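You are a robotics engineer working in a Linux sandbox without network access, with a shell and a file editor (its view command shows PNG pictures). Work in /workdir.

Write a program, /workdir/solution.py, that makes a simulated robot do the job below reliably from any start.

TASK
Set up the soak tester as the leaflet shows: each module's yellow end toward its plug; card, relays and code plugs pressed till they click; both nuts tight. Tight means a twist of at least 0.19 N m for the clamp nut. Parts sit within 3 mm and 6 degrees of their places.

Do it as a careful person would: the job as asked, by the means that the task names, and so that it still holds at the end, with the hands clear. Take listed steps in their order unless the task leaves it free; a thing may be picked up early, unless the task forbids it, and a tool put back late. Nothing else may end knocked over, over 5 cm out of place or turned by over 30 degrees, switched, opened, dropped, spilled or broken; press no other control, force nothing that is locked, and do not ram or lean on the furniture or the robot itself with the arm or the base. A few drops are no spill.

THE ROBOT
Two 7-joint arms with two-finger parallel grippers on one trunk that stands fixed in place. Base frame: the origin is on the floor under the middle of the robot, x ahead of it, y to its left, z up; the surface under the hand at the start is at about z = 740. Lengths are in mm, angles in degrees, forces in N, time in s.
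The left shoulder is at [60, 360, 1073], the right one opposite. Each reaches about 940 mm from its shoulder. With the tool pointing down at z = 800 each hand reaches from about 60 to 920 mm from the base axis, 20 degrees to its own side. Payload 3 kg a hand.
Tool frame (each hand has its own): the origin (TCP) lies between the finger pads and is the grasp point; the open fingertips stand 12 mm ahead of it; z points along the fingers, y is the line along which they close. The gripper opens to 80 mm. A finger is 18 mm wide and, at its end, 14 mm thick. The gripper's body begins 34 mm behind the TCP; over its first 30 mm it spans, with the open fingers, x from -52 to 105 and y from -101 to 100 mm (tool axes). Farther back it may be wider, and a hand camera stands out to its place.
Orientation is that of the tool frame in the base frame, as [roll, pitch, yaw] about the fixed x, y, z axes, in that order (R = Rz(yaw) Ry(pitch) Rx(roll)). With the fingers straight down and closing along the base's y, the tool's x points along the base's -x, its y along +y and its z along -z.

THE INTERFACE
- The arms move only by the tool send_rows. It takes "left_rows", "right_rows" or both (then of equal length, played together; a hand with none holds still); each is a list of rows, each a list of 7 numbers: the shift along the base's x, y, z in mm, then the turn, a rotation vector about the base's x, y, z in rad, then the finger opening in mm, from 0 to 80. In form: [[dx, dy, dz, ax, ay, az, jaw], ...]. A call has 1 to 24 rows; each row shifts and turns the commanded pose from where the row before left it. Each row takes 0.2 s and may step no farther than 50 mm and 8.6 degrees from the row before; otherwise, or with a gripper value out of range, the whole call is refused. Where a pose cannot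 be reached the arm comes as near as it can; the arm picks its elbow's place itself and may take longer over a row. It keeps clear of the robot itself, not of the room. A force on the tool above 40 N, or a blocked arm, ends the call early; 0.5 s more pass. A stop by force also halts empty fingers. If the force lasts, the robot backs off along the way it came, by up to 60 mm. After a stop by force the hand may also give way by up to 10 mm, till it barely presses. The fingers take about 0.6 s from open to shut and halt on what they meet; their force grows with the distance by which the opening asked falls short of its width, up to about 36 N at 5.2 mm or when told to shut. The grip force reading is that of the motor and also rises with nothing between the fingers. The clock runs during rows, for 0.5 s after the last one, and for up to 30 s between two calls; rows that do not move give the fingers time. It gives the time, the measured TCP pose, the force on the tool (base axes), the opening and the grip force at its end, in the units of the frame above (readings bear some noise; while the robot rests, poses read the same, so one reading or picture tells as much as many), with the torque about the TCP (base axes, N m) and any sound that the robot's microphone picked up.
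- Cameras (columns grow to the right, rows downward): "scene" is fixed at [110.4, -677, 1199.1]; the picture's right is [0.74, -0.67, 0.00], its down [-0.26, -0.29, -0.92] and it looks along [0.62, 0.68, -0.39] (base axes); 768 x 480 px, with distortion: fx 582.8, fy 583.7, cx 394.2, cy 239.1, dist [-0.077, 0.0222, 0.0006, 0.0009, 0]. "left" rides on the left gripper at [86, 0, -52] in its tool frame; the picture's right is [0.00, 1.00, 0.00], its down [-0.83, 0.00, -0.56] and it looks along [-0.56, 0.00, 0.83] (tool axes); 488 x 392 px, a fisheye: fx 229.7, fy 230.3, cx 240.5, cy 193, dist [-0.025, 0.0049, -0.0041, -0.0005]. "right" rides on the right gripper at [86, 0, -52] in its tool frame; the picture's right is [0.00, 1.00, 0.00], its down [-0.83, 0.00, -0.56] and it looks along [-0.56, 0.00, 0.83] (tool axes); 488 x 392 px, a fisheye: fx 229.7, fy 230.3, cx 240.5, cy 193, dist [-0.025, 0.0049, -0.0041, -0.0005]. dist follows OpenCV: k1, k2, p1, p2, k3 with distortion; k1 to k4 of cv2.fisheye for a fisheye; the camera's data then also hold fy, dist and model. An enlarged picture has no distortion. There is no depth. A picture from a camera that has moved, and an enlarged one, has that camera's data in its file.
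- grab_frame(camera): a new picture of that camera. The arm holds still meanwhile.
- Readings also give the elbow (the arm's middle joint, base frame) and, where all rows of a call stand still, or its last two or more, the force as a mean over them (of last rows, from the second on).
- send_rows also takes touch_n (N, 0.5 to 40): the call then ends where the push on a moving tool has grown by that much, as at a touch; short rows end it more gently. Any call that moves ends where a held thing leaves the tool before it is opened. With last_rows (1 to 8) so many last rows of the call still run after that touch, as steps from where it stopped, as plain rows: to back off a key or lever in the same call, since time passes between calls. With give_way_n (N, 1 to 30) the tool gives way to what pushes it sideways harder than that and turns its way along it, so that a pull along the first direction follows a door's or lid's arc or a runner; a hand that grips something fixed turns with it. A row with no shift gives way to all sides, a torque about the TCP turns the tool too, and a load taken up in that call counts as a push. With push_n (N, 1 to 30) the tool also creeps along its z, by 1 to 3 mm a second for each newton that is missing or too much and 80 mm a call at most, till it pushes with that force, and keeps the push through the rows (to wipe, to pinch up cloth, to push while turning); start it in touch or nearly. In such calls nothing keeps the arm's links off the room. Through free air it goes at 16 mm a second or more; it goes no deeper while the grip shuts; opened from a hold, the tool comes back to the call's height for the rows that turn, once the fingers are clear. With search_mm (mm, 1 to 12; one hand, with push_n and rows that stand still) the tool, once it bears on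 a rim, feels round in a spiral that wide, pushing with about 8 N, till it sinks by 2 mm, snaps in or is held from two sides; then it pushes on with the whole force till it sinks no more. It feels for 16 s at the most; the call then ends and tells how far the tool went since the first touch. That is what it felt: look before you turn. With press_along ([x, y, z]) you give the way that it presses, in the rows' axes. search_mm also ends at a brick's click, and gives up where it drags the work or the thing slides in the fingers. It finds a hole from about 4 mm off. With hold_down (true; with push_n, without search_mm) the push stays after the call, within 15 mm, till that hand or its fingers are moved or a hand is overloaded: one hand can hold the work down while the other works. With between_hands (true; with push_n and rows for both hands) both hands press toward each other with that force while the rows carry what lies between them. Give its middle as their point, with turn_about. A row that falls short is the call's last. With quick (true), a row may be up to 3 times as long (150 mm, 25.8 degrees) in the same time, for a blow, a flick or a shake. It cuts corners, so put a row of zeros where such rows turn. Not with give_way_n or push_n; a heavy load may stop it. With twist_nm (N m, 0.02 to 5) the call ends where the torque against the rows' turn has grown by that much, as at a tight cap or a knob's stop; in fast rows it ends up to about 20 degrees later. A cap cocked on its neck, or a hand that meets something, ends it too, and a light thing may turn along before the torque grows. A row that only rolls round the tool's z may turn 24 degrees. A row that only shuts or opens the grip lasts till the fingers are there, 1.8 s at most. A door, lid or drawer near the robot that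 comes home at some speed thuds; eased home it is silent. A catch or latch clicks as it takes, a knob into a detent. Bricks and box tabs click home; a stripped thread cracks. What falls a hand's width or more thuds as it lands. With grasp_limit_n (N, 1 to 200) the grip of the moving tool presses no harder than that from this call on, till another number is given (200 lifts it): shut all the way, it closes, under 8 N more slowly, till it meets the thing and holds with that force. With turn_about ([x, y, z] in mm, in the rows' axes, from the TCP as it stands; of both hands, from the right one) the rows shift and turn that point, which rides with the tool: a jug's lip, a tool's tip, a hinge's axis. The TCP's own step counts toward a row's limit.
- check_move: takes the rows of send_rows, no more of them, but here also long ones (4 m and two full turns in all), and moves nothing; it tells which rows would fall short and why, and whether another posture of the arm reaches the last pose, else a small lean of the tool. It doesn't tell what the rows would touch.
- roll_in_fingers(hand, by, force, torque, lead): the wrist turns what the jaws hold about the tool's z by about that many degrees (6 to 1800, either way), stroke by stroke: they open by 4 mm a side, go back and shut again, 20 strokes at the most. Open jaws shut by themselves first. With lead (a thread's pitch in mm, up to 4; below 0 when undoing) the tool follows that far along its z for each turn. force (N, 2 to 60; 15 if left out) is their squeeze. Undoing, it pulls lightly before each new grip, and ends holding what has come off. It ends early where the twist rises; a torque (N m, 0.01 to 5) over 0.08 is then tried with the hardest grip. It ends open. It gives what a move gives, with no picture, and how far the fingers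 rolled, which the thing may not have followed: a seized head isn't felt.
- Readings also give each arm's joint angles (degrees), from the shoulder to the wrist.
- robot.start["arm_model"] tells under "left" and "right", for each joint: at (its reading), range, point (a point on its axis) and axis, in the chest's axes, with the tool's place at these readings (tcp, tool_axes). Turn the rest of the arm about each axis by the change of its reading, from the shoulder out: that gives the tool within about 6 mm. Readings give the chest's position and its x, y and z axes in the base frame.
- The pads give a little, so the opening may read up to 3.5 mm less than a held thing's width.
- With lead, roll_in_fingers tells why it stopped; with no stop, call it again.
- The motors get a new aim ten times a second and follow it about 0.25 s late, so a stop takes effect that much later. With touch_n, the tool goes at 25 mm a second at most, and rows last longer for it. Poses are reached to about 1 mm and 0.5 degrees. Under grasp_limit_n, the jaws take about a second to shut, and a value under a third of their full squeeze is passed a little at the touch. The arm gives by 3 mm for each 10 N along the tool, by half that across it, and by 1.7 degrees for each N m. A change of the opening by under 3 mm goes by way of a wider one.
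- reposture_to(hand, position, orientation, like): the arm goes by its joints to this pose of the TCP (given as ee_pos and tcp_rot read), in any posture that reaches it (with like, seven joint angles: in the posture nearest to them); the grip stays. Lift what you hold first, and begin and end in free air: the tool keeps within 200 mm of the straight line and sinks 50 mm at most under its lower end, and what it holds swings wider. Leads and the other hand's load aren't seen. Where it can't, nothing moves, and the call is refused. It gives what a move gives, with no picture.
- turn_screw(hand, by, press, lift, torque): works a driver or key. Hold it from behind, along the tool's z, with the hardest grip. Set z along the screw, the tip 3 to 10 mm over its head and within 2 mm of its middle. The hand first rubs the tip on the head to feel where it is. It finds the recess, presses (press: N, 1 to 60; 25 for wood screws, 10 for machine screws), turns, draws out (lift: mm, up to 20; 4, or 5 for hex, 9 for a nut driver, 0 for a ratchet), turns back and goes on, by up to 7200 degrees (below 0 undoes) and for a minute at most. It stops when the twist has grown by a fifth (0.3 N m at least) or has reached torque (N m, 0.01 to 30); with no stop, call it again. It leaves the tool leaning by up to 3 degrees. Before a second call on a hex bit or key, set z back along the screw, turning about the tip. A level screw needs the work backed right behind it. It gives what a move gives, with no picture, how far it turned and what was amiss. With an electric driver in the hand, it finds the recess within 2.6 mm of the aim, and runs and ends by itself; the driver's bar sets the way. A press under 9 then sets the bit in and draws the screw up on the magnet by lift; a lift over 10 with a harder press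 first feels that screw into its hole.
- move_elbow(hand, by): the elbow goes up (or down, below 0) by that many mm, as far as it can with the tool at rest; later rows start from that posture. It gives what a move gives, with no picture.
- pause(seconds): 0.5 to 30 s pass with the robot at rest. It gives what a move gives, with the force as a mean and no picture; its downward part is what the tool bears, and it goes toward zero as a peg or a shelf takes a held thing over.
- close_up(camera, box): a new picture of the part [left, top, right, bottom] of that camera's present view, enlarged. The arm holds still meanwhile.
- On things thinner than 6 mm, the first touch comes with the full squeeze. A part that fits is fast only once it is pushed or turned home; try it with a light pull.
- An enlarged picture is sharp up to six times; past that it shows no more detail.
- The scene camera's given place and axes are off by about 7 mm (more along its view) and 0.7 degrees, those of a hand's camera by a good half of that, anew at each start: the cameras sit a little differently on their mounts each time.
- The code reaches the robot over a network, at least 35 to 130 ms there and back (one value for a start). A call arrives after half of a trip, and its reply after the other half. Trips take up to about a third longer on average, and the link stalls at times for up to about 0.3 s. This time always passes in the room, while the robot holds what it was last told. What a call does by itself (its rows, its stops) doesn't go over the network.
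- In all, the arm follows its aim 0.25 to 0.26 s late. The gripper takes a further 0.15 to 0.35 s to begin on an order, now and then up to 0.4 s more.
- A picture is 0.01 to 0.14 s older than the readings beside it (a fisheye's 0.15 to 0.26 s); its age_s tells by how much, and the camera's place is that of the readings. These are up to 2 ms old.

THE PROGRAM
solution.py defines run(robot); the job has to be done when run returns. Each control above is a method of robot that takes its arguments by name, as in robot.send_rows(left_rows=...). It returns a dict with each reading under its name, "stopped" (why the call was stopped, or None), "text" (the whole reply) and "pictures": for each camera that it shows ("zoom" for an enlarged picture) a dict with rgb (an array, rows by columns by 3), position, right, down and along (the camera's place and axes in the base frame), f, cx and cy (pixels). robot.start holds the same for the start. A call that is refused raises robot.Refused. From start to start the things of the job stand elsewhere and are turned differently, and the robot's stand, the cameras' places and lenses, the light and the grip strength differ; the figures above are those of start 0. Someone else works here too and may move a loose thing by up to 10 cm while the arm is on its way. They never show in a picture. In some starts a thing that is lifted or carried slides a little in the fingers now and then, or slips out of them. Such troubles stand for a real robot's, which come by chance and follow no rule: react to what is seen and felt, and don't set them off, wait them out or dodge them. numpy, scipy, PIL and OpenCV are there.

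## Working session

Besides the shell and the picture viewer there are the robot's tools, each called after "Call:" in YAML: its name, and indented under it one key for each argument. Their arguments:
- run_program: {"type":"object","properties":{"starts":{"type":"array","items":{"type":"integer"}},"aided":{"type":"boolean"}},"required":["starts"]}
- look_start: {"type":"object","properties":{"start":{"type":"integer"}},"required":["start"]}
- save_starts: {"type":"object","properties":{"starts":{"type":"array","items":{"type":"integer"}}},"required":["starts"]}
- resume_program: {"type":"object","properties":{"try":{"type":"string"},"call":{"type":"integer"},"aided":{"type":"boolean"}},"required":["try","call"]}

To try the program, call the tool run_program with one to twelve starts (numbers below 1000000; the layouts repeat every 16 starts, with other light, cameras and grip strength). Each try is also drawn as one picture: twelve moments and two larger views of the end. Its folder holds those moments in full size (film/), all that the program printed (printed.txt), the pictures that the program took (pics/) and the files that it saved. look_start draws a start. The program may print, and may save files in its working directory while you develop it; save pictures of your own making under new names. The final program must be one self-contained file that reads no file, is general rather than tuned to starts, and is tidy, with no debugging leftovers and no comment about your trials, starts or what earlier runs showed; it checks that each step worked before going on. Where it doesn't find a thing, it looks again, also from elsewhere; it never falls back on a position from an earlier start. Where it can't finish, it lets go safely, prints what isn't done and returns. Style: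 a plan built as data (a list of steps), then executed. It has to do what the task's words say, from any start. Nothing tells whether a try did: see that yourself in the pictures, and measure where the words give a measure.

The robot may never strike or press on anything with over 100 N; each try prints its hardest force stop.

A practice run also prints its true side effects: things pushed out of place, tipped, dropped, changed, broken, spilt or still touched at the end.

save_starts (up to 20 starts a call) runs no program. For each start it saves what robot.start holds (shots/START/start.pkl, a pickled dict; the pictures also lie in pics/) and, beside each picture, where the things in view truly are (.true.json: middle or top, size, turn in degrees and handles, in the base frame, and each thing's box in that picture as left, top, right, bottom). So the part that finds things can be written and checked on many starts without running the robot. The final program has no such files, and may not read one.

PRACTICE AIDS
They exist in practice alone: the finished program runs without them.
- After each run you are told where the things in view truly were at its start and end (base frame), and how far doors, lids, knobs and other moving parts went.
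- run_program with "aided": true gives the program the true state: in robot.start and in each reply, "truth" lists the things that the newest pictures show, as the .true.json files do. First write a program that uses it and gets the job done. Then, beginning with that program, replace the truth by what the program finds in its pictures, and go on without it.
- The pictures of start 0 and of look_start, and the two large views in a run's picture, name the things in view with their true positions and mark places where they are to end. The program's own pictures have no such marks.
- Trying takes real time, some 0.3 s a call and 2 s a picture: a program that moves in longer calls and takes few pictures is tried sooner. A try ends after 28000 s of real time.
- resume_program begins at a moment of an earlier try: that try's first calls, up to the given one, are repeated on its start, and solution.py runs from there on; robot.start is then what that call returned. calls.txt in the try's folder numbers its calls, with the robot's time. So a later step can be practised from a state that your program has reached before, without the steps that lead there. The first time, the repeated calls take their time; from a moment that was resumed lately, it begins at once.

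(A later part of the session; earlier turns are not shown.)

View /workdir/pics/a.png

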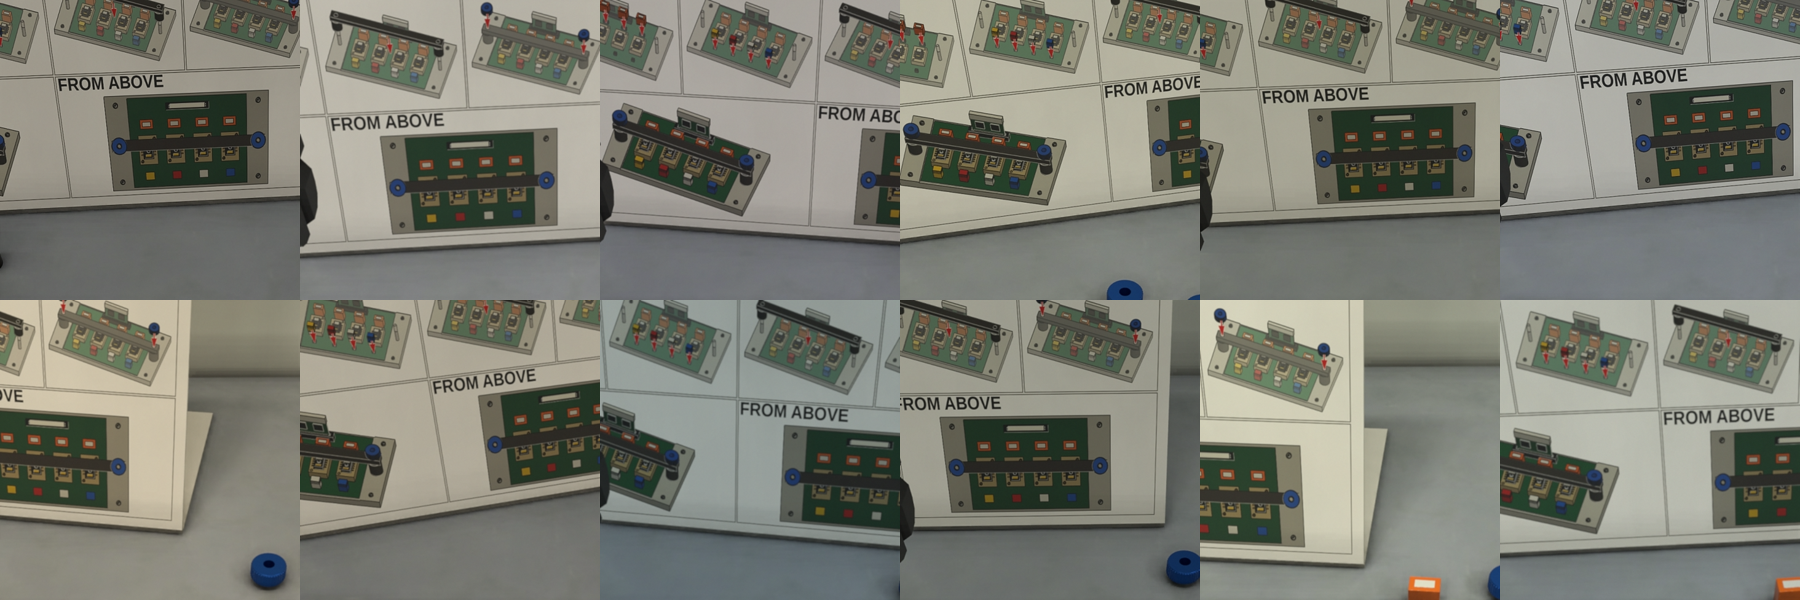

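```bash
cd /workdir && ls -la . src && cat src/a_base.py
```

```text
.:
total 72
drwxr-xr-x  7 agent agent  4096 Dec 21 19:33 .
drwxr-xr-x 22 root  root   4096 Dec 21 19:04 ..
-rw-r--r--  1 agent agent   485 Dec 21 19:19 cal0res.pkl
-rw-r--r--  1 agent agent  2646 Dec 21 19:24 lib0.py
-rw-r--r--  1 agent agent  3450 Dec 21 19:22 meas.py
-rw-r--r--  1 agent agent   576 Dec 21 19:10 mont.py
drwxr-xr-x  2 agent agent  4096 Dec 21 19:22 pics
drwxr-xr-x 21 agent agent  4096 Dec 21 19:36 runs
drwxr-xr-x 18 agent agent  4096 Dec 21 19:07 shots
-rw-r--r--  1 agent agent 18362 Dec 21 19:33 solution.py
drwxr-xr-x  2 agent agent  4096 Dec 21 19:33 src
drwxr-xr-x  3 agent agent  4096 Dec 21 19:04 start0
-rw-r--r--  1 agent agent   660 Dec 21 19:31 t.py
-rw-r--r--  1 agent agent  2334 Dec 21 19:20 vis0.py

src:
total 36
drwxr-xr-x 2 agent agent  4096 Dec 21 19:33 .
drwxr-xr-x 7 agent agent  4096 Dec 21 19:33 ..
-rw-r--r-- 1 agent agent 16879 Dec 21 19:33 a_base.py
-rw-r--r-- 1 agent agent   515 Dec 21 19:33 dev_rec.py
-rw-r--r-- 1 agent agent   968 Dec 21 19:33 dev_run1.py
"""Sets up the soak tester: sockets, modules, card, relays, code plugs, clamp bar and nuts.

Lengths are in mm and angles in degrees; poses are 4 x 4 matrices. The tester's frame lies on the
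circuit board, in the middle of the row of sockets, with x toward the card slot and y to the left.
A part's frame lies in the middle of its underside and is parallel to the tester's once it is seated.
"""
from dataclasses import dataclass, field

import cv2
import numpy as np
from scipy.ndimage import gaussian_filter1d
from scipy.optimize import least_squares
from scipy.spatial.transform import Rotation


class Trouble(Exception):
    """A step went wrong in a way that another attempt may mend."""


# ---------------------------------------------------------------- geometry

def shift(x=0.0, y=0.0, z=0.0):
    pose = np.eye(4)
    pose[:3, 3] = x, y, z
    return pose


def turn(x=0.0, y=0.0, z=0.0):
    """The pose for a rotation vector in degrees."""
    pose = np.eye(4)
    pose[:3, :3] = cv2.Rodrigues(np.radians([x, y, z]))[0]
    return pose


def nudge(v):
    return shift(*v[:3]) @ turn(*v[3:6])


def inverse(pose):
    return np.linalg.inv(pose)


def apply(pose, points):
    return np.asarray(points, float) @ pose[:3, :3].T + pose[:3, 3]


def turn_of(pose):
    return np.degrees(Rotation.from_matrix(pose[:3, :3]).as_rotvec())


def wrap(angle, middle=0.0, period=360.0):
    return (angle - middle + period / 2) % period - period / 2 + middle


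def yaw_of(pose):
    return np.degrees(np.arctan2(pose[1, 0] - pose[0, 1], pose[0, 0] + pose[1, 1]))


def tilt_of(pose):
    return np.degrees(np.arccos(np.clip(pose[2, 2], -1, 1)))


def gap(a, b):
    return np.linalg.norm(a[:3, 3] - b[:3, 3])


def rect(x, y, sx, sy):
    return np.array([[-1, -1], [1, -1], [1, 1], [-1, 1]]) * [sx / 2, sy / 2] + [x, y]


def circle(x, y, diameter, n=20):
    a = np.arange(n) * 2 * np.pi / n
    return np.c_[np.cos(a), np.sin(a)] * diameter / 2 + [x, y]


def prism(outline, *heights):
    return np.vstack([np.c_[outline, np.full(len(outline), float(z))] for z in heights])


DOWN = np.diag([-1.0, 1.0, -1.0, 1.0])
MOUNT = np.array([[0, -0.82667, -0.56269, 86.3], [1, 0, 0, 0], [0, -0.56269, 0.82667, -51.5], [0, 0, 0, 1]])


def tool_pose(position, yaw=0.0, lean=0.0):
    """Fingers down, turned by yaw; a positive lean swings them away from the camera's side."""
    return shift(*position) @ turn(z=yaw) @ turn(y=-lean) @ DOWN


# ---------------------------------------------------------------- pictures

class View:
    """A picture, with the pose of its camera and of the tool that carries it."""

    def __init__(self, picture, correction, gain):
        self.data = picture
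        self.rgb = np.asarray(picture['rgb'], np.float32) * np.asarray(gain, np.float32)
        u, _, vt = np.linalg.svd(np.stack([picture['right'], picture['down'], picture['along']], 1))
        self.given = shift(*picture['position'])
        self.given[:3, :3] = u @ vt
        self.camera = self.given @ correction
        self.tool = self.given @ inverse(MOUNT)
        self.size = np.array(self.rgb.shape[1::-1])
        self._tones = {}

    def project(self, points, camera=None):
        camera = self.camera if camera is None else camera
        p = (np.atleast_2d(points) - camera[:3, 3]) @ camera[:3, :3]
        d = self.data
        if d.get('model') == 'fisheye':
            r = np.maximum(np.hypot(p[:, 0], p[:, 1]), 1e-9)
            t = np.minimum(np.arctan2(r, p[:, 2]), 1.5)
            scale = t * np.polyval([*d['dist'][::-1], 1], t * t) / r
        else:
            scale = 1 / np.maximum(p[:, 2], 1.0)
        return p[:, :2] * scale[:, None] * [d['f'], d.get('fy', d['f'])] + [d['cx'], d['cy']]

    def inside(self, pixels, margin=0.0):
        return np.all((pixels >= margin) & (pixels <= self.size - 1 - margin), axis=-1)

    def pixels_per_mm(self, point):
        return self.data['f'] / np.linalg.norm(point - self.camera[:3, 3])

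    def tone(self, weights):
        if weights not in self._tones:
            self._tones[weights] = self.rgb @ np.array(weights, np.float32)
        return self._tones[weights]

    def profiles(self, weights, pixels, normals, offsets, half_width=2.0):
        """The tone along each normal, averaged over a short stretch of the edge."""
        along = normals[:, ::-1] * [-1, 1]
        side = np.linspace(-half_width, half_width, 5)
        q = (pixels[:, None, None] + normals[:, None, None] * offsets[:, None, None]
             + along[:, None, None] * side[:, None]).astype(np.float32).reshape(len(pixels), -1, 2)
        values = cv2.remap(self.tone(weights), q[..., 0], q[..., 1], cv2.INTER_LINEAR,
                           borderMode=cv2.BORDER_REPLICATE)
        return values.reshape(len(pixels), len(offsets), -1).mean(2)

    def flat(self, plane, xs, ys):
        """The picture laid flat on a plane's x-y grid, and where on that grid it shows anything."""
        x, y = np.meshgrid(xs, ys, indexing='ij')
        q = self.project(apply(plane, np.c_[x.ravel(), y.ravel(), np.zeros(x.size)]))
        q = np.clip(q, -50, 2000).astype(np.float32).reshape(*x.shape, 2)
        return cv2.remap(self.rgb, q[..., 0], q[..., 1], cv2.INTER_LINEAR), self.inside(q, 1)


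def peaks(response, offsets):
    """For each row: the offset of the highest value, that value, and whether it is a true peak."""
    rows = np.arange(len(response))
    i = np.clip(response.argmax(1), 1, len(offsets) - 2)
    a, b, c = response[rows, i - 1], response[rows, i], response[rows, i + 1]
    true = (b >= a) & (b >= c)
    part = np.where(true, (a - c) / (2 * (a - 2 * b + c) - 1e-9), 0)
    return offsets[i] + part * (offsets[1] - offsets[0]), b, true


# ---------------------------------------------------------------- arms

class Arm:
    """One arm with its gripper and camera. Its poses are those that its camera's data give."""

    def __init__(self, robot, name):
        self.robot, self.name = robot, name
        self.side = 1 if name == 'left' else -1
        self.shoulder = np.array([60.0, 360.0 * self.side, 1073.0])
        self.correction = np.eye(4)
        self.gain = np.ones(3)
        self.tester = None
        self.reply = robot.start
        self.jaw = 80.0
        self.bias, self.bias_count = np.zeros(3), 0
        self.view_of(robot.start['pictures'][name])
        self.aim, self.aim_count = self.pose, 1

    def reading(self, what):
        return np.array(self.reply[f'{self.name}_{what}'], float)

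    @property
    def pose(self):
        pose = shift(*(self.reading('ee_pos') + self.bias))
        pose[:3, :3] = Rotation.from_euler('xyz', self.reading('tcp_rot'), degrees=True).as_matrix()
        return pose

    def view_of(self, picture):
        view = View(picture, self.correction, self.gain)
        self.bias_count = min(self.bias_count + 1, 12)
        self.bias = self.bias + (view.tool[:3, 3] - self.pose[:3, 3]) / self.bias_count
        return view

    def picture(self):
        return self.view_of(self.robot.grab_frame(camera=self.name)['pictures'][self.name])

    def lens(self, tool=None):
        """A blank view with this camera's lens, for telling where things will show."""
        view = View(self.robot.start['pictures'][self.name], self.correction, self.gain)
        view.camera = (self.pose if tool is None else tool) @ MOUNT @ self.correction
        return view

    def close_up(self, points, margin=8.0):
        """An enlarged picture of these points."""
        lens = self.lens()
        q = np.clip(lens.project(points), 0, lens.size)
        half = np.clip(np.ptp(q, axis=0).max() / 2 + margin, 40, 150)
        middle = np.clip((q.min(0) + q.max(0)) / 2, half, lens.size - half)
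        box = [int(v) for v in (*(middle - half), *(middle + half))]
        return self.view_of(self.robot.close_up(camera=self.name, box=box)['pictures']['zoom'])

    def stretch(self, pose):
        """How far the wrist is from the shoulder at a pose, and the last joint's angle there."""
        x, y, z = (self.shoulder - pose[:3, 3]) @ pose[:3, :3]
        return np.hypot(z + 207, np.hypot(x, y) - 88), wrap(self.side * np.degrees(np.arctan2(y, x)), -45)

    def reaches(self, pose, limit=711.0):
        length, joint = self.stretch(pose)
        return length < limit and -185 < joint < 105

    def between(self, a, b, fractions):
        """Poses on the way from a to b; the wrist turns the way round that its range allows."""
        yaws = [wrap(yaw_of(p @ DOWN), -50 * self.side) for p in (a, b)]
        tilts = [turn_of(p @ DOWN @ turn(z=-yaw)) for p, yaw in zip((a, b), yaws)]
        ends = np.c_[[a[:3, 3], b[:3, 3]], tilts, yaws]
        return [shift(*v[:3]) @ turn(*v[3:6]) @ turn(z=v[6]) @ DOWN
                for v in (ends[0] + (ends[1] - ends[0]) * f for f in fractions)]

    def path(self, goals, step):
        """Poses through the goals in turn, with a soft start and stop on the longer legs."""
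        poses, start = [], self.aim
        for goal in goals:
            way = self.between(start, goal, np.linspace(0, 1, 5))
            angle = sum(np.linalg.norm(turn_of(inverse(p) @ q)) for p, q in zip(way, way[1:]))
            n = int(np.ceil(max(gap(start, goal) / step, angle / 7.5, 1)))
            sizes = np.r_[0.4, np.ones(n), 0.4] if step > 10 and n > 1 else np.ones(n)
            poses += self.between(start, goal, np.cumsum(sizes) / sizes.sum())
            start = goal
        return poses

    def play(self, poses, **options):
        """Sends the poses as rows. Returns why they were stopped, or None."""
        for first in range(0, len(poses), 24):
            rows = []
            for pose in poses[first:first + 24]:
                change = np.radians(turn_of(pose @ inverse(self.aim)))
                row = np.r_[pose[:3, 3] - self.aim[:3, 3], change, self.jaw]
                rows.append([round(float(v), 6) + 0.0 for v in row])
                self.aim = pose
            self.reply = self.robot.send_rows(**{f'{self.name}_rows': rows}, **options)
            short = 'out of reach' in self.reply['text']
            if self.reply['stopped'] or short:
                self.restart()
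                return self.reply['stopped'] or 'out of reach'
        return None

    def restart(self):
        """After a stop the arm goes on from where it stands."""
        self.aim, self.aim_count = self.pose, 0

    def move(self, *goals, step=40.0, jaw=None, **options):
        """Goes through free air and comes to rest; the readings then refine the aim as it is known."""
        self.jaw = self.jaw if jaw is None else float(np.clip(jaw, 0, 80))
        poses = self.path(goals, step)
        stopped = self.play(poses + poses[-1:] * 2, **options)
        if stopped:
            raise Trouble(f'the {self.name} arm was stopped: {stopped}')
        self.aim_count = min(self.aim_count + 1, 5) if gap(self.aim, self.pose) < 1.5 else 1
        aim = self.pose
        aim[:3, 3] += (self.aim[:3, 3] - aim[:3, 3]) * (1 - 1 / self.aim_count)
        self.aim = aim

    def set_jaw(self, opening, **options):
        self.jaw = float(np.clip(opening, 0, 80))
        self.play([self.aim] * 3, **options)
        return float(self.reading('width'))

    def command(self, name, **arguments):
        self.reply = getattr(self.robot, name)(**arguments)
        self.restart()
        return self.reply


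# ---------------------------------------------------------------- the tester and the cameras' mounts

BENCH = -13.6
BENCH_Z = 740.0
CHANNELS = (72.0, 24.0, -24.0, -72.0)
OUTLINE = (47.6, 33.65)
CIRCUIT = rect(10, 0, 140, 204)


def outline_samples():
    """Points on the four white outlines that are printed on the board, with the lines' directions."""
    points, tangents = [], []
    for y in CHANNELS:
        for t in np.linspace(-0.42, 0.42, 10):
            for s in (-0.5, 0.5):
                points += [[t * OUTLINE[0], y + s * OUTLINE[1], 0], [s * OUTLINE[0], y + t * OUTLINE[1], 0]]
                tangents += [[1, 0, 0], [0, 1, 0]]
    return np.array(points), np.array(tangents, float)


def find_tester(view):
    """The tester's rough pose from its green board, or None."""
    xs, ys = np.arange(450, 1050, 2.0), np.arange(-500, 500, 2.0)
    rgb, _ = view.flat(shift(z=BENCH_Z - BENCH), xs, ys)
    green = (rgb[..., 1] > 1.25 * rgb[..., 0]) & (rgb[..., 1] > 1.1 * rgb[..., 2])
    green = cv2.morphologyEx(green.astype(np.uint8), cv2.MORPH_CLOSE, np.ones((5, 5), np.uint8))
    for contour in cv2.findContours(green, cv2.RETR_EXTERNAL, cv2.CHAIN_APPROX_SIMPLE)[0]:
        (col, row), (long, short), angle = cv2.minAreaRect(contour)
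        if long < short:
            long, short, angle = short, long, angle + 90
        if abs(2 * long - 204) < 20 and abs(2 * short - 140) < 20:
            middle = shift(xs[0] + 2 * row, ys[0] + 2 * col, BENCH_Z - BENCH)
            return middle @ turn(z=wrap(-angle, 0, 180)) @ shift(-CIRCUIT[:, 0].mean())
    return None


def match_outlines(view, tester):
    """The tester's pose shifted in its plane so that the outlines cover the lines in the view."""
    xs, ys = np.arange(-42, 42, 0.5), np.arange(-107, 107, 0.5)
    rgb, seen = view.flat(tester, xs, ys)
    lines = cv2.morphologyEx(rgb[..., 0], cv2.MORPH_TOPHAT, np.ones((5, 5), np.uint8))
    lines = cv2.GaussianBlur(np.minimum(lines, 40) * seen, (0, 0), 1.5)
    pattern = np.zeros(lines.shape, np.float32)
    for y in CHANNELS:
        corners = (rect(0, y, *OUTLINE) - [xs[0], ys[0]])[:, ::-1] * 2
        cv2.polylines(pattern, [np.round(corners).astype(np.int32)], True, 1.0)
    match = cv2.matchTemplate(lines, pattern[30:-30, 30:-30], cv2.TM_CCOEFF)
    row, col = np.unravel_index(match.argmax(), match.shape)
    return tester @ shift((row - 30) / 2, (col - 30) / 2)


def measure_outlines(view, tester):
    """Points of the outlines, the pixels at which the view shows them, and the lines' normals there."""
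    points, tangents = outline_samples()
    tester = match_outlines(view, tester)
    scale = view.pixels_per_mm(tester[:3, 3])
    for reach in (2.5, 1.2, 0.7):
        pixels = view.project(apply(tester, points))
        normals = (view.project(apply(tester, points + tangents)) - pixels)[:, ::-1] * [-1, 1]
        normals /= np.linalg.norm(normals, axis=1)[:, None]
        offsets = np.arange(-reach * scale - 5, reach * scale + 5, 0.25)
        red = view.profiles((1, 0, 0), pixels, normals, offsets, 1.5 * scale)
        ridge = gaussian_filter1d(red, 4, axis=1) - gaussian_filter1d(red, 10, axis=1)
        offset, height, good = peaks(ridge[:, 16:-16], offsets[16:-16])
        good &= (height > 2.5) & view.inside(pixels, 8)
        found = pixels + normals * offset[:, None]

        def misses(v, at=tester):
            return ((view.project(apply(at @ nudge(v), points)) - found) * normals).sum(1)

        v = least_squares(lambda v: np.r_[misses(v)[good], 0.1 * v], np.zeros(6), loss='soft_l1', f_scale=0.4).x
        tester = tester @ nudge(v)
    good &= np.abs(misses(v)) < 0.7
    return points[good], found[good], normals[good]


def solve_mount(sightings, tester):
    """The camera's offset on its mount and the tester's pose that explain all the sightings."""
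    def misses(v):
        pose, correction = tester @ nudge(v[6:]), nudge(v[:6])
        rows = [((view.project(apply(pose, points), view.given @ correction) - pixels) * normals).sum(1)
                / view.pixels_per_mm(pose[:3, 3]) for view, (points, pixels, normals) in sightings]
        return np.concatenate(rows + [v * np.repeat([0.1, 1.0, 0.0, 1.0], 3) * [1, 1, 1, 1, 1, 1, 1, 1, 1, 1, 1, 0]])

    result = least_squares(misses, np.zeros(12), loss='soft_l1', f_scale=0.3)
    return nudge(result.x[:6]), tester @ nudge(result.x[6:]), float(np.sqrt(np.mean(result.fun[:-12] ** 2)))


def calibrate(arm, tester):
    """Looks at the outlines with the hand turned several ways, to learn its camera's true place."""
    sightings = []
    for yaw, lean in ((0, 0), (0, 28), (45, 25), (90, 8), (45, -5), (-30, 14), (-60, 0)):
        for back in range(0, 120, 5):
            spot = apply(tester, [-back, arm.side * (30 + back / 3), 0])
            pose = tool_pose(spot, yaw_of(tester) - arm.side * yaw, lean) @ shift(z=-85)
            if arm.reaches(pose, 705):
                break
        arm.move(pose, step=30, jaw=80)
        view = arm.close_up(apply(tester, prism(rect(0, arm.side * 24, 48, 130), 0)))
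        found = measure_outlines(view, tester)
        if len(found[0]) >= 40:
            sightings.append((view, found))
    if len(sightings) < 5:
        raise Trouble('the outlines on the board are not clear to see')
    correction, tester, scatter = solve_mount(sightings, tester)
    if scatter > 0.4:
        raise Trouble('the views of the board do not agree')
    arm.correction, arm.tester = correction, tester
    return sightings, scatter
```

```bash
cd /workdir && cat src/dev_rec.py src/dev_run1.py && cat meas.py && cat lib0.py && ls runs runs/010_start2
```

```text
# ---- development recorder
import pickle as _pk, sys as _sys
np.set_printoptions(precision=2, suppress=True, linewidth=170)
class Rec:
    def __init__(s, robot):
        s._r = robot; s.start = robot.start; s.Refused = robot.Refused; s._f = open('rec.pkl', 'wb'); _pk.dump(('start', {}, robot.start), s._f); s.n = 0
    def __getattr__(s, name):
        f = getattr(s._r, name)
        def call(**kw):
            r = f(**kw); s.n += 1; _pk.dump((name, kw, r), s._f); s._f.flush(); return r
        return call

def run(robot):
    robot = Rec(robot)
    arms = [Arm(robot, 'left'), Arm(robot, 'right')]
    out = {}
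    for a in arms: a.move(tool_pose([560, 330*a.side, 1020]))
    for a in arms:
        views = []
        for y in ((300, 110) if a.side > 0 else (-350, -170)):
            a.move(tool_pose([680, y, 980]))
            views.append(a.picture())
            for x0, x1 in ((560, 740), (720, 960)):
                views.append(a.close_up(prism(rect((x0+x1)/2, y, x1-x0, 270), 740), 0))
        t = find_tester(views[3])
        if a.side < 0: a.close_up(prism(rect(1000, -130, 40, 160), 780))
        s, sc = calibrate(a, t)
        print(a.name, t[:3,3], a.tester[:3,3], turn_of(a.tester), 'corr', a.correction[:3,3], turn_of(a.correction), 'n', [len(x[1][0]) for x in s], round(sc,3), a.bias)
        out[a.name] = ([v.data for v in views], a.correction, a.tester)
        a.move(tool_pose([560, 330*a.side, 1020]))
    _pk.dump(out, open('survey.pkl', 'wb'))
from vis0 import *
import glob
from PIL import Image
CAL={'right':np.array([-0.13,-2.17,1.51,-0.11,0.05,-0.47]),'left':np.array([0.74,2.38,6.02,-0.07,-0.21,-0.08])}
BRD={'right':pose(np.array([779.67,-50.77,754.11,0,0,0.1])),'left':pose(np.array([780.18,-50.61,753.39,0,0,-0.05]))}
def load(f,arm):
    c=json.load(open(f[:-4]+'.json')); c['rgb']=np.array(Image.open(f).convert('RGB'))
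    return withT(c,np.linalg.inv(BRD[arm])@camT(c)@pose(CAL[arm]))
def inb(c,arm): return withT(c,np.linalg.inv(BRD[arm])@camT(c)@pose(CAL[arm]))
def rect(x,y,sx,sy): return np.array([[x-sx/2,y-sy/2],[x+sx/2,y-sy/2],[x+sx/2,y+sy/2],[x-sx/2,y+sy/2]])
def circ(x,y,d,n=24): a=np.arange(n)*2*np.pi/n; return np.stack([x+d/2*np.cos(a),y+d/2*np.sin(a)],1)
def lift(p,z): return np.c_[p,np.full(len(p),z)]
def prism(p,z0,z1): return np.vstack([lift(p,z0),lift(p,z1)])
def sil(c,V,step=5):
    """silhouette samples of convex hull: (i,j,t)"""
    uv=project(c,V); h=cv2.convexHull(uv.astype(np.float32),returnPoints=False,clockwise=False).ravel()
    out=[]
    for i,j in zip(h,np.roll(h,-1)):
        L=np.linalg.norm(uv[i]-uv[j]); n=int(L/step+.5)
        if L>30: ts=np.linspace(.1,.9,n)
        else: ts=(np.arange(max(n,1))+.5)/max(n,1)
        out+=[(i,j,t) for t in ts]
    o=np.array(out); i,j,t=o[:,0].astype(int),o[:,1].astype(int),o[:,2:]
    p=uv[i]*(1-t)+uv[j]*t; d=uv[j]-uv[i]; d/=np.linalg.norm(d,axis=1)[:,None]; n=np.stack([d[:,1],-d[:,0]],1)
    n*=np.sign(((p-uv.mean(0))*n).sum(1))[:,None]
    return i,j,t,p,n
def find(c,p,n,tone,L):
    img=c['rgb'].astype(np.float32)@np.array(tone,np.float32)
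    s=np.arange(-L-3,L+3.01,.5); a=np.linspace(-2,2,5); t=np.stack([-n[:,1],n[:,0]],1)
    Q=(p[:,None,None]+n[:,None,None]*s[None,:,None,None]+t[:,None,None]*a[None,None,:,None]).astype(np.float32)
    pr=cv2.remap(img,Q[...,0].reshape(len(p),-1),Q[...,1].reshape(len(p),-1),cv2.INTER_LINEAR,borderMode=cv2.BORDER_REPLICATE).reshape(len(p),len(s),-1).mean(2)
    g=-gaussian_filter1d(pr,2,axis=1,order=1)[:,6:-6]*2; s=s[6:-6]
    i=np.clip(g.argmax(1),1,len(s)-2); k=np.arange(len(p))
    d=(g[k,i-1]-g[k,i+1])/(2*(g[k,i-1]-2*g[k,i]+g[k,i+1])-1e-9)
    ok=(g[k,i]>1)&(np.abs(d)<=.5)&(p.min(1)>5)&(p.max(1)<483)
    return p+n*(s[i]+d*.5)[:,None],ok
def fit(views,model,x0,fixed=(),Ls=(20,12,6,4,3),out=None):
    x=dict(x0); keys=[k for k in x if k not in fixed]
    for L in Ls:
        obs=[]
        for c in views:
            for m,(V,tone) in enumerate(model(**x)):
                i,j,t,p,n=sil(c,V); q,ok=find(c,p,n,tone,L); obs.append((c,m,i[ok],j[ok],t[ok],q[ok],n[ok]))
        def f(v):
            M=model(**{**x,**dict(zip(keys,v))})
            return np.concatenate([((project(c,M[m][0][i]*(1-t)+M[m][0][j]*t)-q)*n).sum(1) for c,m,i,j,t,q,n in obs]+[(v-[x0[k] for k in keys])*.05])
        s=least_squares(f,np.array([x[k] for k in keys],float),loss='cauchy',f_scale=max(.5,L/8)); x.update(zip(keys,s.x))
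    print({k:round(float(v),2) for k,v in x.items()},'med',np.median(np.abs(s.fun)).round(2))
    if out:
        ims=[]
        for c in views:
            im=c['rgb'].copy()
            for V,_ in model(**x):
                for p in sil(c,V)[3]: cv2.circle(im,tuple(int(round(a)) for a in p),0,(255,0,255),-1)
            ims.append(im[::-1,::-1])
        cv2.imwrite(out,np.hstack(ims)[...,::-1])
    return x
def at(x,y,z,a,V): return app(pose(np.array([x,y,z,0,0,a])),V)
Z=sorted(glob.glob('runs/004_start0/pics/*zoom.png'))
import numpy as np, cv2, pickle, json
from scipy.spatial.transform import Rotation as Rot

def rpy(r): return Rot.from_euler('xyz', r, degrees=True).as_matrix()
DOWN = np.diag([-1., 1., -1.])
def Rz(a): return Rot.from_euler('z', a, degrees=True).as_matrix()
def Ry(a): return Rot.from_euler('y', a, degrees=True).as_matrix()
def Rx(a): return Rot.from_euler('x', a, degrees=True).as_matrix()

class Arm:
    def __init__(s, robot, name):
        s.robot, s.name = robot, name
        s.p = np.array(robot.start[name+'_ee_pos'], float)
        s.R = rpy(robot.start[name+'_tcp_rot'])
        s.jaw = float(min(80, robot.start[name+'_width']))
        s.last = robot.start
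    def rows(s, p, R=None, jaw=None, step=40, ang=7, still=0):
        R = s.R if R is None else R
        jaw = s.jaw if jaw is None else jaw
        d = np.array(p, float) - s.p
        rv = Rot.from_matrix(R @ s.R.T).as_rotvec()
        n = int(max(1, np.ceil(np.linalg.norm(d)/step), np.ceil(np.degrees(np.linalg.norm(rv))/ang)))
        return [[*map(float, d/n), *map(float, rv/n), float(jaw)] for _ in range(n)] + [[0,0,0,0,0,0,float(jaw)]]*still
    def go(s, p, R=None, jaw=None, step=40, ang=7, still=0, **kw):
        rows = s.rows(p, R, jaw, step, ang, still)
        for i in range(0, len(rows), 24):
            r = s.robot.send_rows(**{s.name+'_rows': rows[i:i+24]}, **kw)
            s.last = r
            if r['stopped']: break
        if jaw is not None: s.jaw = jaw
        if r['stopped']: print('stopped', r['stopped'])
        s.p = np.array(r[s.name+'_ee_pos']); s.R = rpy(r[s.name+'_tcp_rot'])
        if np.linalg.norm(s.p - p) > 5: print('SHORT', s.name, np.round(s.p-p))
        return r

def project(c, P):
    P = np.atleast_2d(np.asarray(P, float)) - np.asarray(c['position'])
    x, y, z = P @ np.asarray(c['right']), P @ np.asarray(c['down']), P @ np.asarray(c['along'])
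    fy = c.get('fy', c['f'])
    if c.get('model') == 'fisheye':
        r = np.hypot(x, y); t = np.arctan2(r, z); k = c['dist']
        td = t*(1+k[0]*t**2+k[1]*t**4+k[2]*t**6+k[3]*t**8)
        s = td/np.maximum(r, 1e-9); u, v = x*s, y*s
    elif c.get('model') == 'radial':
        a, b = x/z, y/z; r2 = a*a+b*b; k = c['dist']
        g = 1+k[0]*r2+k[1]*r2**2+k[4]*r2**3
        u = a*g+2*k[2]*a*b+k[3]*(r2+2*a*a); v = b*g+k[2]*(r2+2*b*b)+2*k[3]*a*b
    else: u, v = x/z, y/z
    return np.stack([c['f']*u+c['cx'], fy*v+c['cy']], 1)
def zoom_at(robot, name, cam, P, half):
    u, v = project(cam, P)[0]
    u = np.clip(u, half, 488-half); v = np.clip(v, half, 392-half)
    return robot.close_up(camera=name, box=[int(u-half), int(v-half), int(u+half), int(v+half)])
runs:
002_start0
003_start0
004_start0
005_start0
006_start0
007_start0
008_start0
009_start0
009_start1
010_start10
010_start12
010_start15
010_start2
010_start3
010_start4
010_start5
010_start6
010_start7
010_start9

runs/010_start2:
calls.txt
film
film.png
pics
printed.txt
rec.pkl
solution.py
survey.pkl
```

View /workdir/start0/pics/000_scene.png

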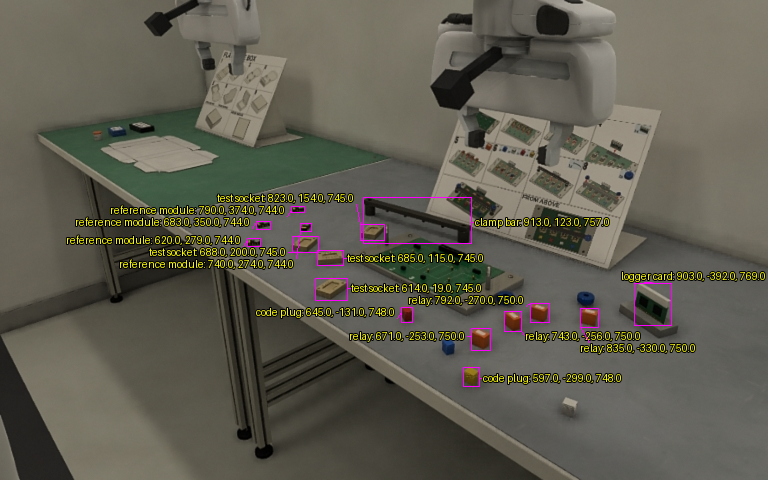

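```bash
cd /workdir && ls runs/010_start2/pics runs/004_start0/pics pics; cat runs/010_start2/printed.txt; cat shots/2/pics/000_scene.true.json | head -c 2500; cat mont.py
```

```text
pics:
a.png
a1.png
a2.png
a3.png
a4.png
a5.png
b.png
m0.png
m1.png

runs/004_start0/pics:
000_left.json
000_left.png
000_right.json
000_right.png
000_scene.json
000_scene.png
002_left.json
002_left.png
003_zoom.json
003_zoom.png
006_left.json
006_left.png
007_zoom.json
007_zoom.png
009_left.json
009_left.png
010_zoom.json
010_zoom.png
013_left.json
013_left.png
014_zoom.json
014_zoom.png
016_left.json
016_left.png
017_zoom.json
017_zoom.png
018_zoom.json
018_zoom.png
022_right.json
022_right.png
023_zoom.json
023_zoom.png
026_right.json
026_right.png
027_zoom.json
027_zoom.png
029_right.json
029_right.png
030_zoom.json
030_zoom.png
033_right.json
033_right.png
034_zoom.json
034_zoom.png
036_right.json
036_right.png
037_zoom.json
037_zoom.png
040_right.json
040_right.png
041_zoom.json
041_zoom.png
043_right.json
043_right.png
044_zoom.json
044_zoom.png
047_right.json
047_right.png
048_zoom.json
048_zoom.png
049_zoom.json
049_zoom.png
050_zoom.json
050_zoom.png
051_zoom.json
051_zoom.png
052_zoom.json
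052_zoom.png
054_right.json
054_right.png
055_zoom.json
055_zoom.png
056_zoom.json
056_zoom.png
057_zoom.json
057_zoom.png
058_zoom.json
058_zoom.png

runs/010_start2/pics:
000_left.json
000_left.png
000_right.json
000_right.png
000_scene.json
000_scene.png
005_left.json
005_left.png
006_zoom.json
006_zoom.png
007_zoom.json
007_zoom.png
009_left.json
009_left.png
010_zoom.json
010_zoom.png
011_zoom.json
011_zoom.png
014_zoom.json
014_zoom.png
016_zoom.json
016_zoom.png
019_zoom.json
019_zoom.png
021_zoom.json
021_zoom.png
024_zoom.json
024_zoom.png
026_zoom.json
026_zoom.png
029_zoom.json
029_zoom.png
033_right.json
033_right.png
034_zoom.json
034_zoom.png
035_zoom.json
035_zoom.png
037_right.json
037_right.png
038_zoom.json
038_zoom.png
039_zoom.json
039_zoom.png
040_zoom.json
040_zoom.png
043_zoom.json
043_zoom.png
045_zoom.json
045_zoom.png
048_zoom.json
048_zoom.png
050_zoom.json
050_zoom.png
053_zoom.json
053_zoom.png
055_zoom.json
055_zoom.png
058_zoom.json
058_zoom.png
left [782.  -50.  753.6] [779.78 -50.68 752.91] [ 0.05  0.12 -0.04] corr [-2.89  1.13  1.32] [0.74 0.02 0.07] n [134, 134, 150, 118, 143, 131, 132] 0.135 [-0.44 -0.25 -0.41]
right [781.  -54.  753.6] [779.83 -49.86 753.47] [-0.05  0.   -0.48] corr [5.8  0.81 6.4 ] [ 0.29 -0.27  0.27] n [125, 128, 140, 119, 134, 122, 128] 0.138 [-0.54  0.48  0.37]
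{"time_s": 0.0, "things": [{"name": "test socket", "centre": [697.0, 113.0, 745.0], "size": [32.0, 46.0, 11.0], "yaw": -55.0, "tilt": 0, "foot_top_z": [740.0, 751.0], "box": [388, 224, 413, 239]}, {"name": "test socket", "centre": [709.0, 214.0, 745.0], "size": [32.0, 46.0, 11.0], "yaw": -101.0, "tilt": 0, "foot_top_z": [740.0, 751.0], "box": [394, 209, 416, 219]}, {"name": "test socket", "centre": [808.0, 155.0, 745.0], "size": [32.0, 46.0, 11.0], "yaw": -81.0, "tilt": 0, "foot_top_z": [740.0, 751.0], "box": [438, 218, 462, 230]}, {"name": "test socket", "centre": [774.0, 226.0, 745.0], "size": [32.0, 46.0, 11.0], "yaw": -84.0, "tilt": 0, "foot_top_z": [740.0, 751.0], "box": [422, 207, 444, 217]}, {"name": "reference module", "centre": [614.0, 199.0, 744.0], "size": [15.0, 26.0, 9.0], "yaw": -80.0, "tilt": 0, "foot_top_z": [740.0, 749.0], "box": [358, 214, 370, 220]}, {"name": "reference module", "centre": [709.0, 285.0, 744.0], "size": [15.0, 26.0, 9.0], "yaw": -70.0, "tilt": 0, "foot_top_z": [740.0, 749.0], "box": [399, 200, 411, 206]}, {"name": "reference module", "centre": [833.0, 229.0, 744.0], "size": [15.0, 26.0, 9.0], "yaw": -61.0, "tilt": 0, "foot_top_z": [740.0, 749.0], "box": [451, 208, 464, 215]}, {"name": "reference module", "centre": [837.0, 350.0, 744.0], "size": [15.0, 26.0, 9.0], "yaw": -131.0, "tilt": 0, "foot_top_z": [740.0, 749.0], "box": [448, 191, 459, 197]}, {"name": "clamp bar", "centre": [906.0, 214.0, 757.0], "size": [268.0, 24.0, 34.0], "yaw": -82.0, "tilt": 0, "foot_top_z": [740.0, 774.0], "box": [470, 183, 514, 240]}, {"name": "logger card", "centre": [859.0, -392.0, 769.0], "size": [60.0, 7.0, 46.0], "yaw": -61.0, "tilt": 3, "foot_top_z": [746.0, 792.0], "box": [513, 348, 552, 399]}, {"name": "relay", "centre": [688.0, -146.0, 750.0], "size":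 [22.0, 14.0, 20.0], "yaw": -90.0, "tilt": 0, "foot_top_z": [740.0, 760.0], "box": [393, 283, 402, 300]}, {"name": "relay", "centre": [698.0, -206.0, 750.0], "size": [22.0, 14.0, 20.0], "yaw": -83.0, "tilt": 0, "foot_top_z": [740.0, 760.0], "box": [399, 302, 410, 320]}, {"name": "relay", "centre": [679.0, -377.0, 750.0], "size": [22.0, 14.0, 20.0], "yaw": -80.0, "tilt": 0, "foot_top_z": [740.0, 760.0], "box": [386, 369, 399, 392]}, {"name": "relay", "centre": [765.0, -454.0, 750.0], "size": [22.0, 14.0, 20.0], "yaw": -70.0, "tilt": 0, "foot_top_z": [740.0, 760.0], "box": [454, 408, 473, 435]}, {"name": "code plug", "centre": [630.0, -299.0, 748.0], "size": [15.0, 12.0, 17.0], "yaw": -83.0import sys, glob
from PIL import Image
# usage: mont.py out cols scale rot files...
out, cols, scale, rot = sys.argv[1], int(sys.argv[2]), float(sys.argv[3]), int(sys.argv[4])
fs = sys.argv[5:]
ims = [Image.open(f).convert('RGB') for f in fs]
if rot: ims = [i.rotate(180) for i in ims]
ims = [i.resize((int(i.width*scale), int(i.height*scale)), Image.LANCZOS) for i in ims]
w = max(i.width for i in ims); h = max(i.height for i in ims)
W = Image.new('RGB', (w*cols, h*((len(ims)+cols-1)//cols)))
for k, i in enumerate(ims): W.paste(i, ((k % cols)*w, (k//cols)*h))
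W.save(out)
```

```bash
cd /workdir && python mont.py pics/m0.png 5 0.62 1 $(ls runs/004_start0/pics/*zoom.png) && python mont.py pics/m1.png 4 0.8 1 runs/010_start2/pics/{006,007,010,011,034,035,038,039}_zoom.png
```

```text
(no output)
```

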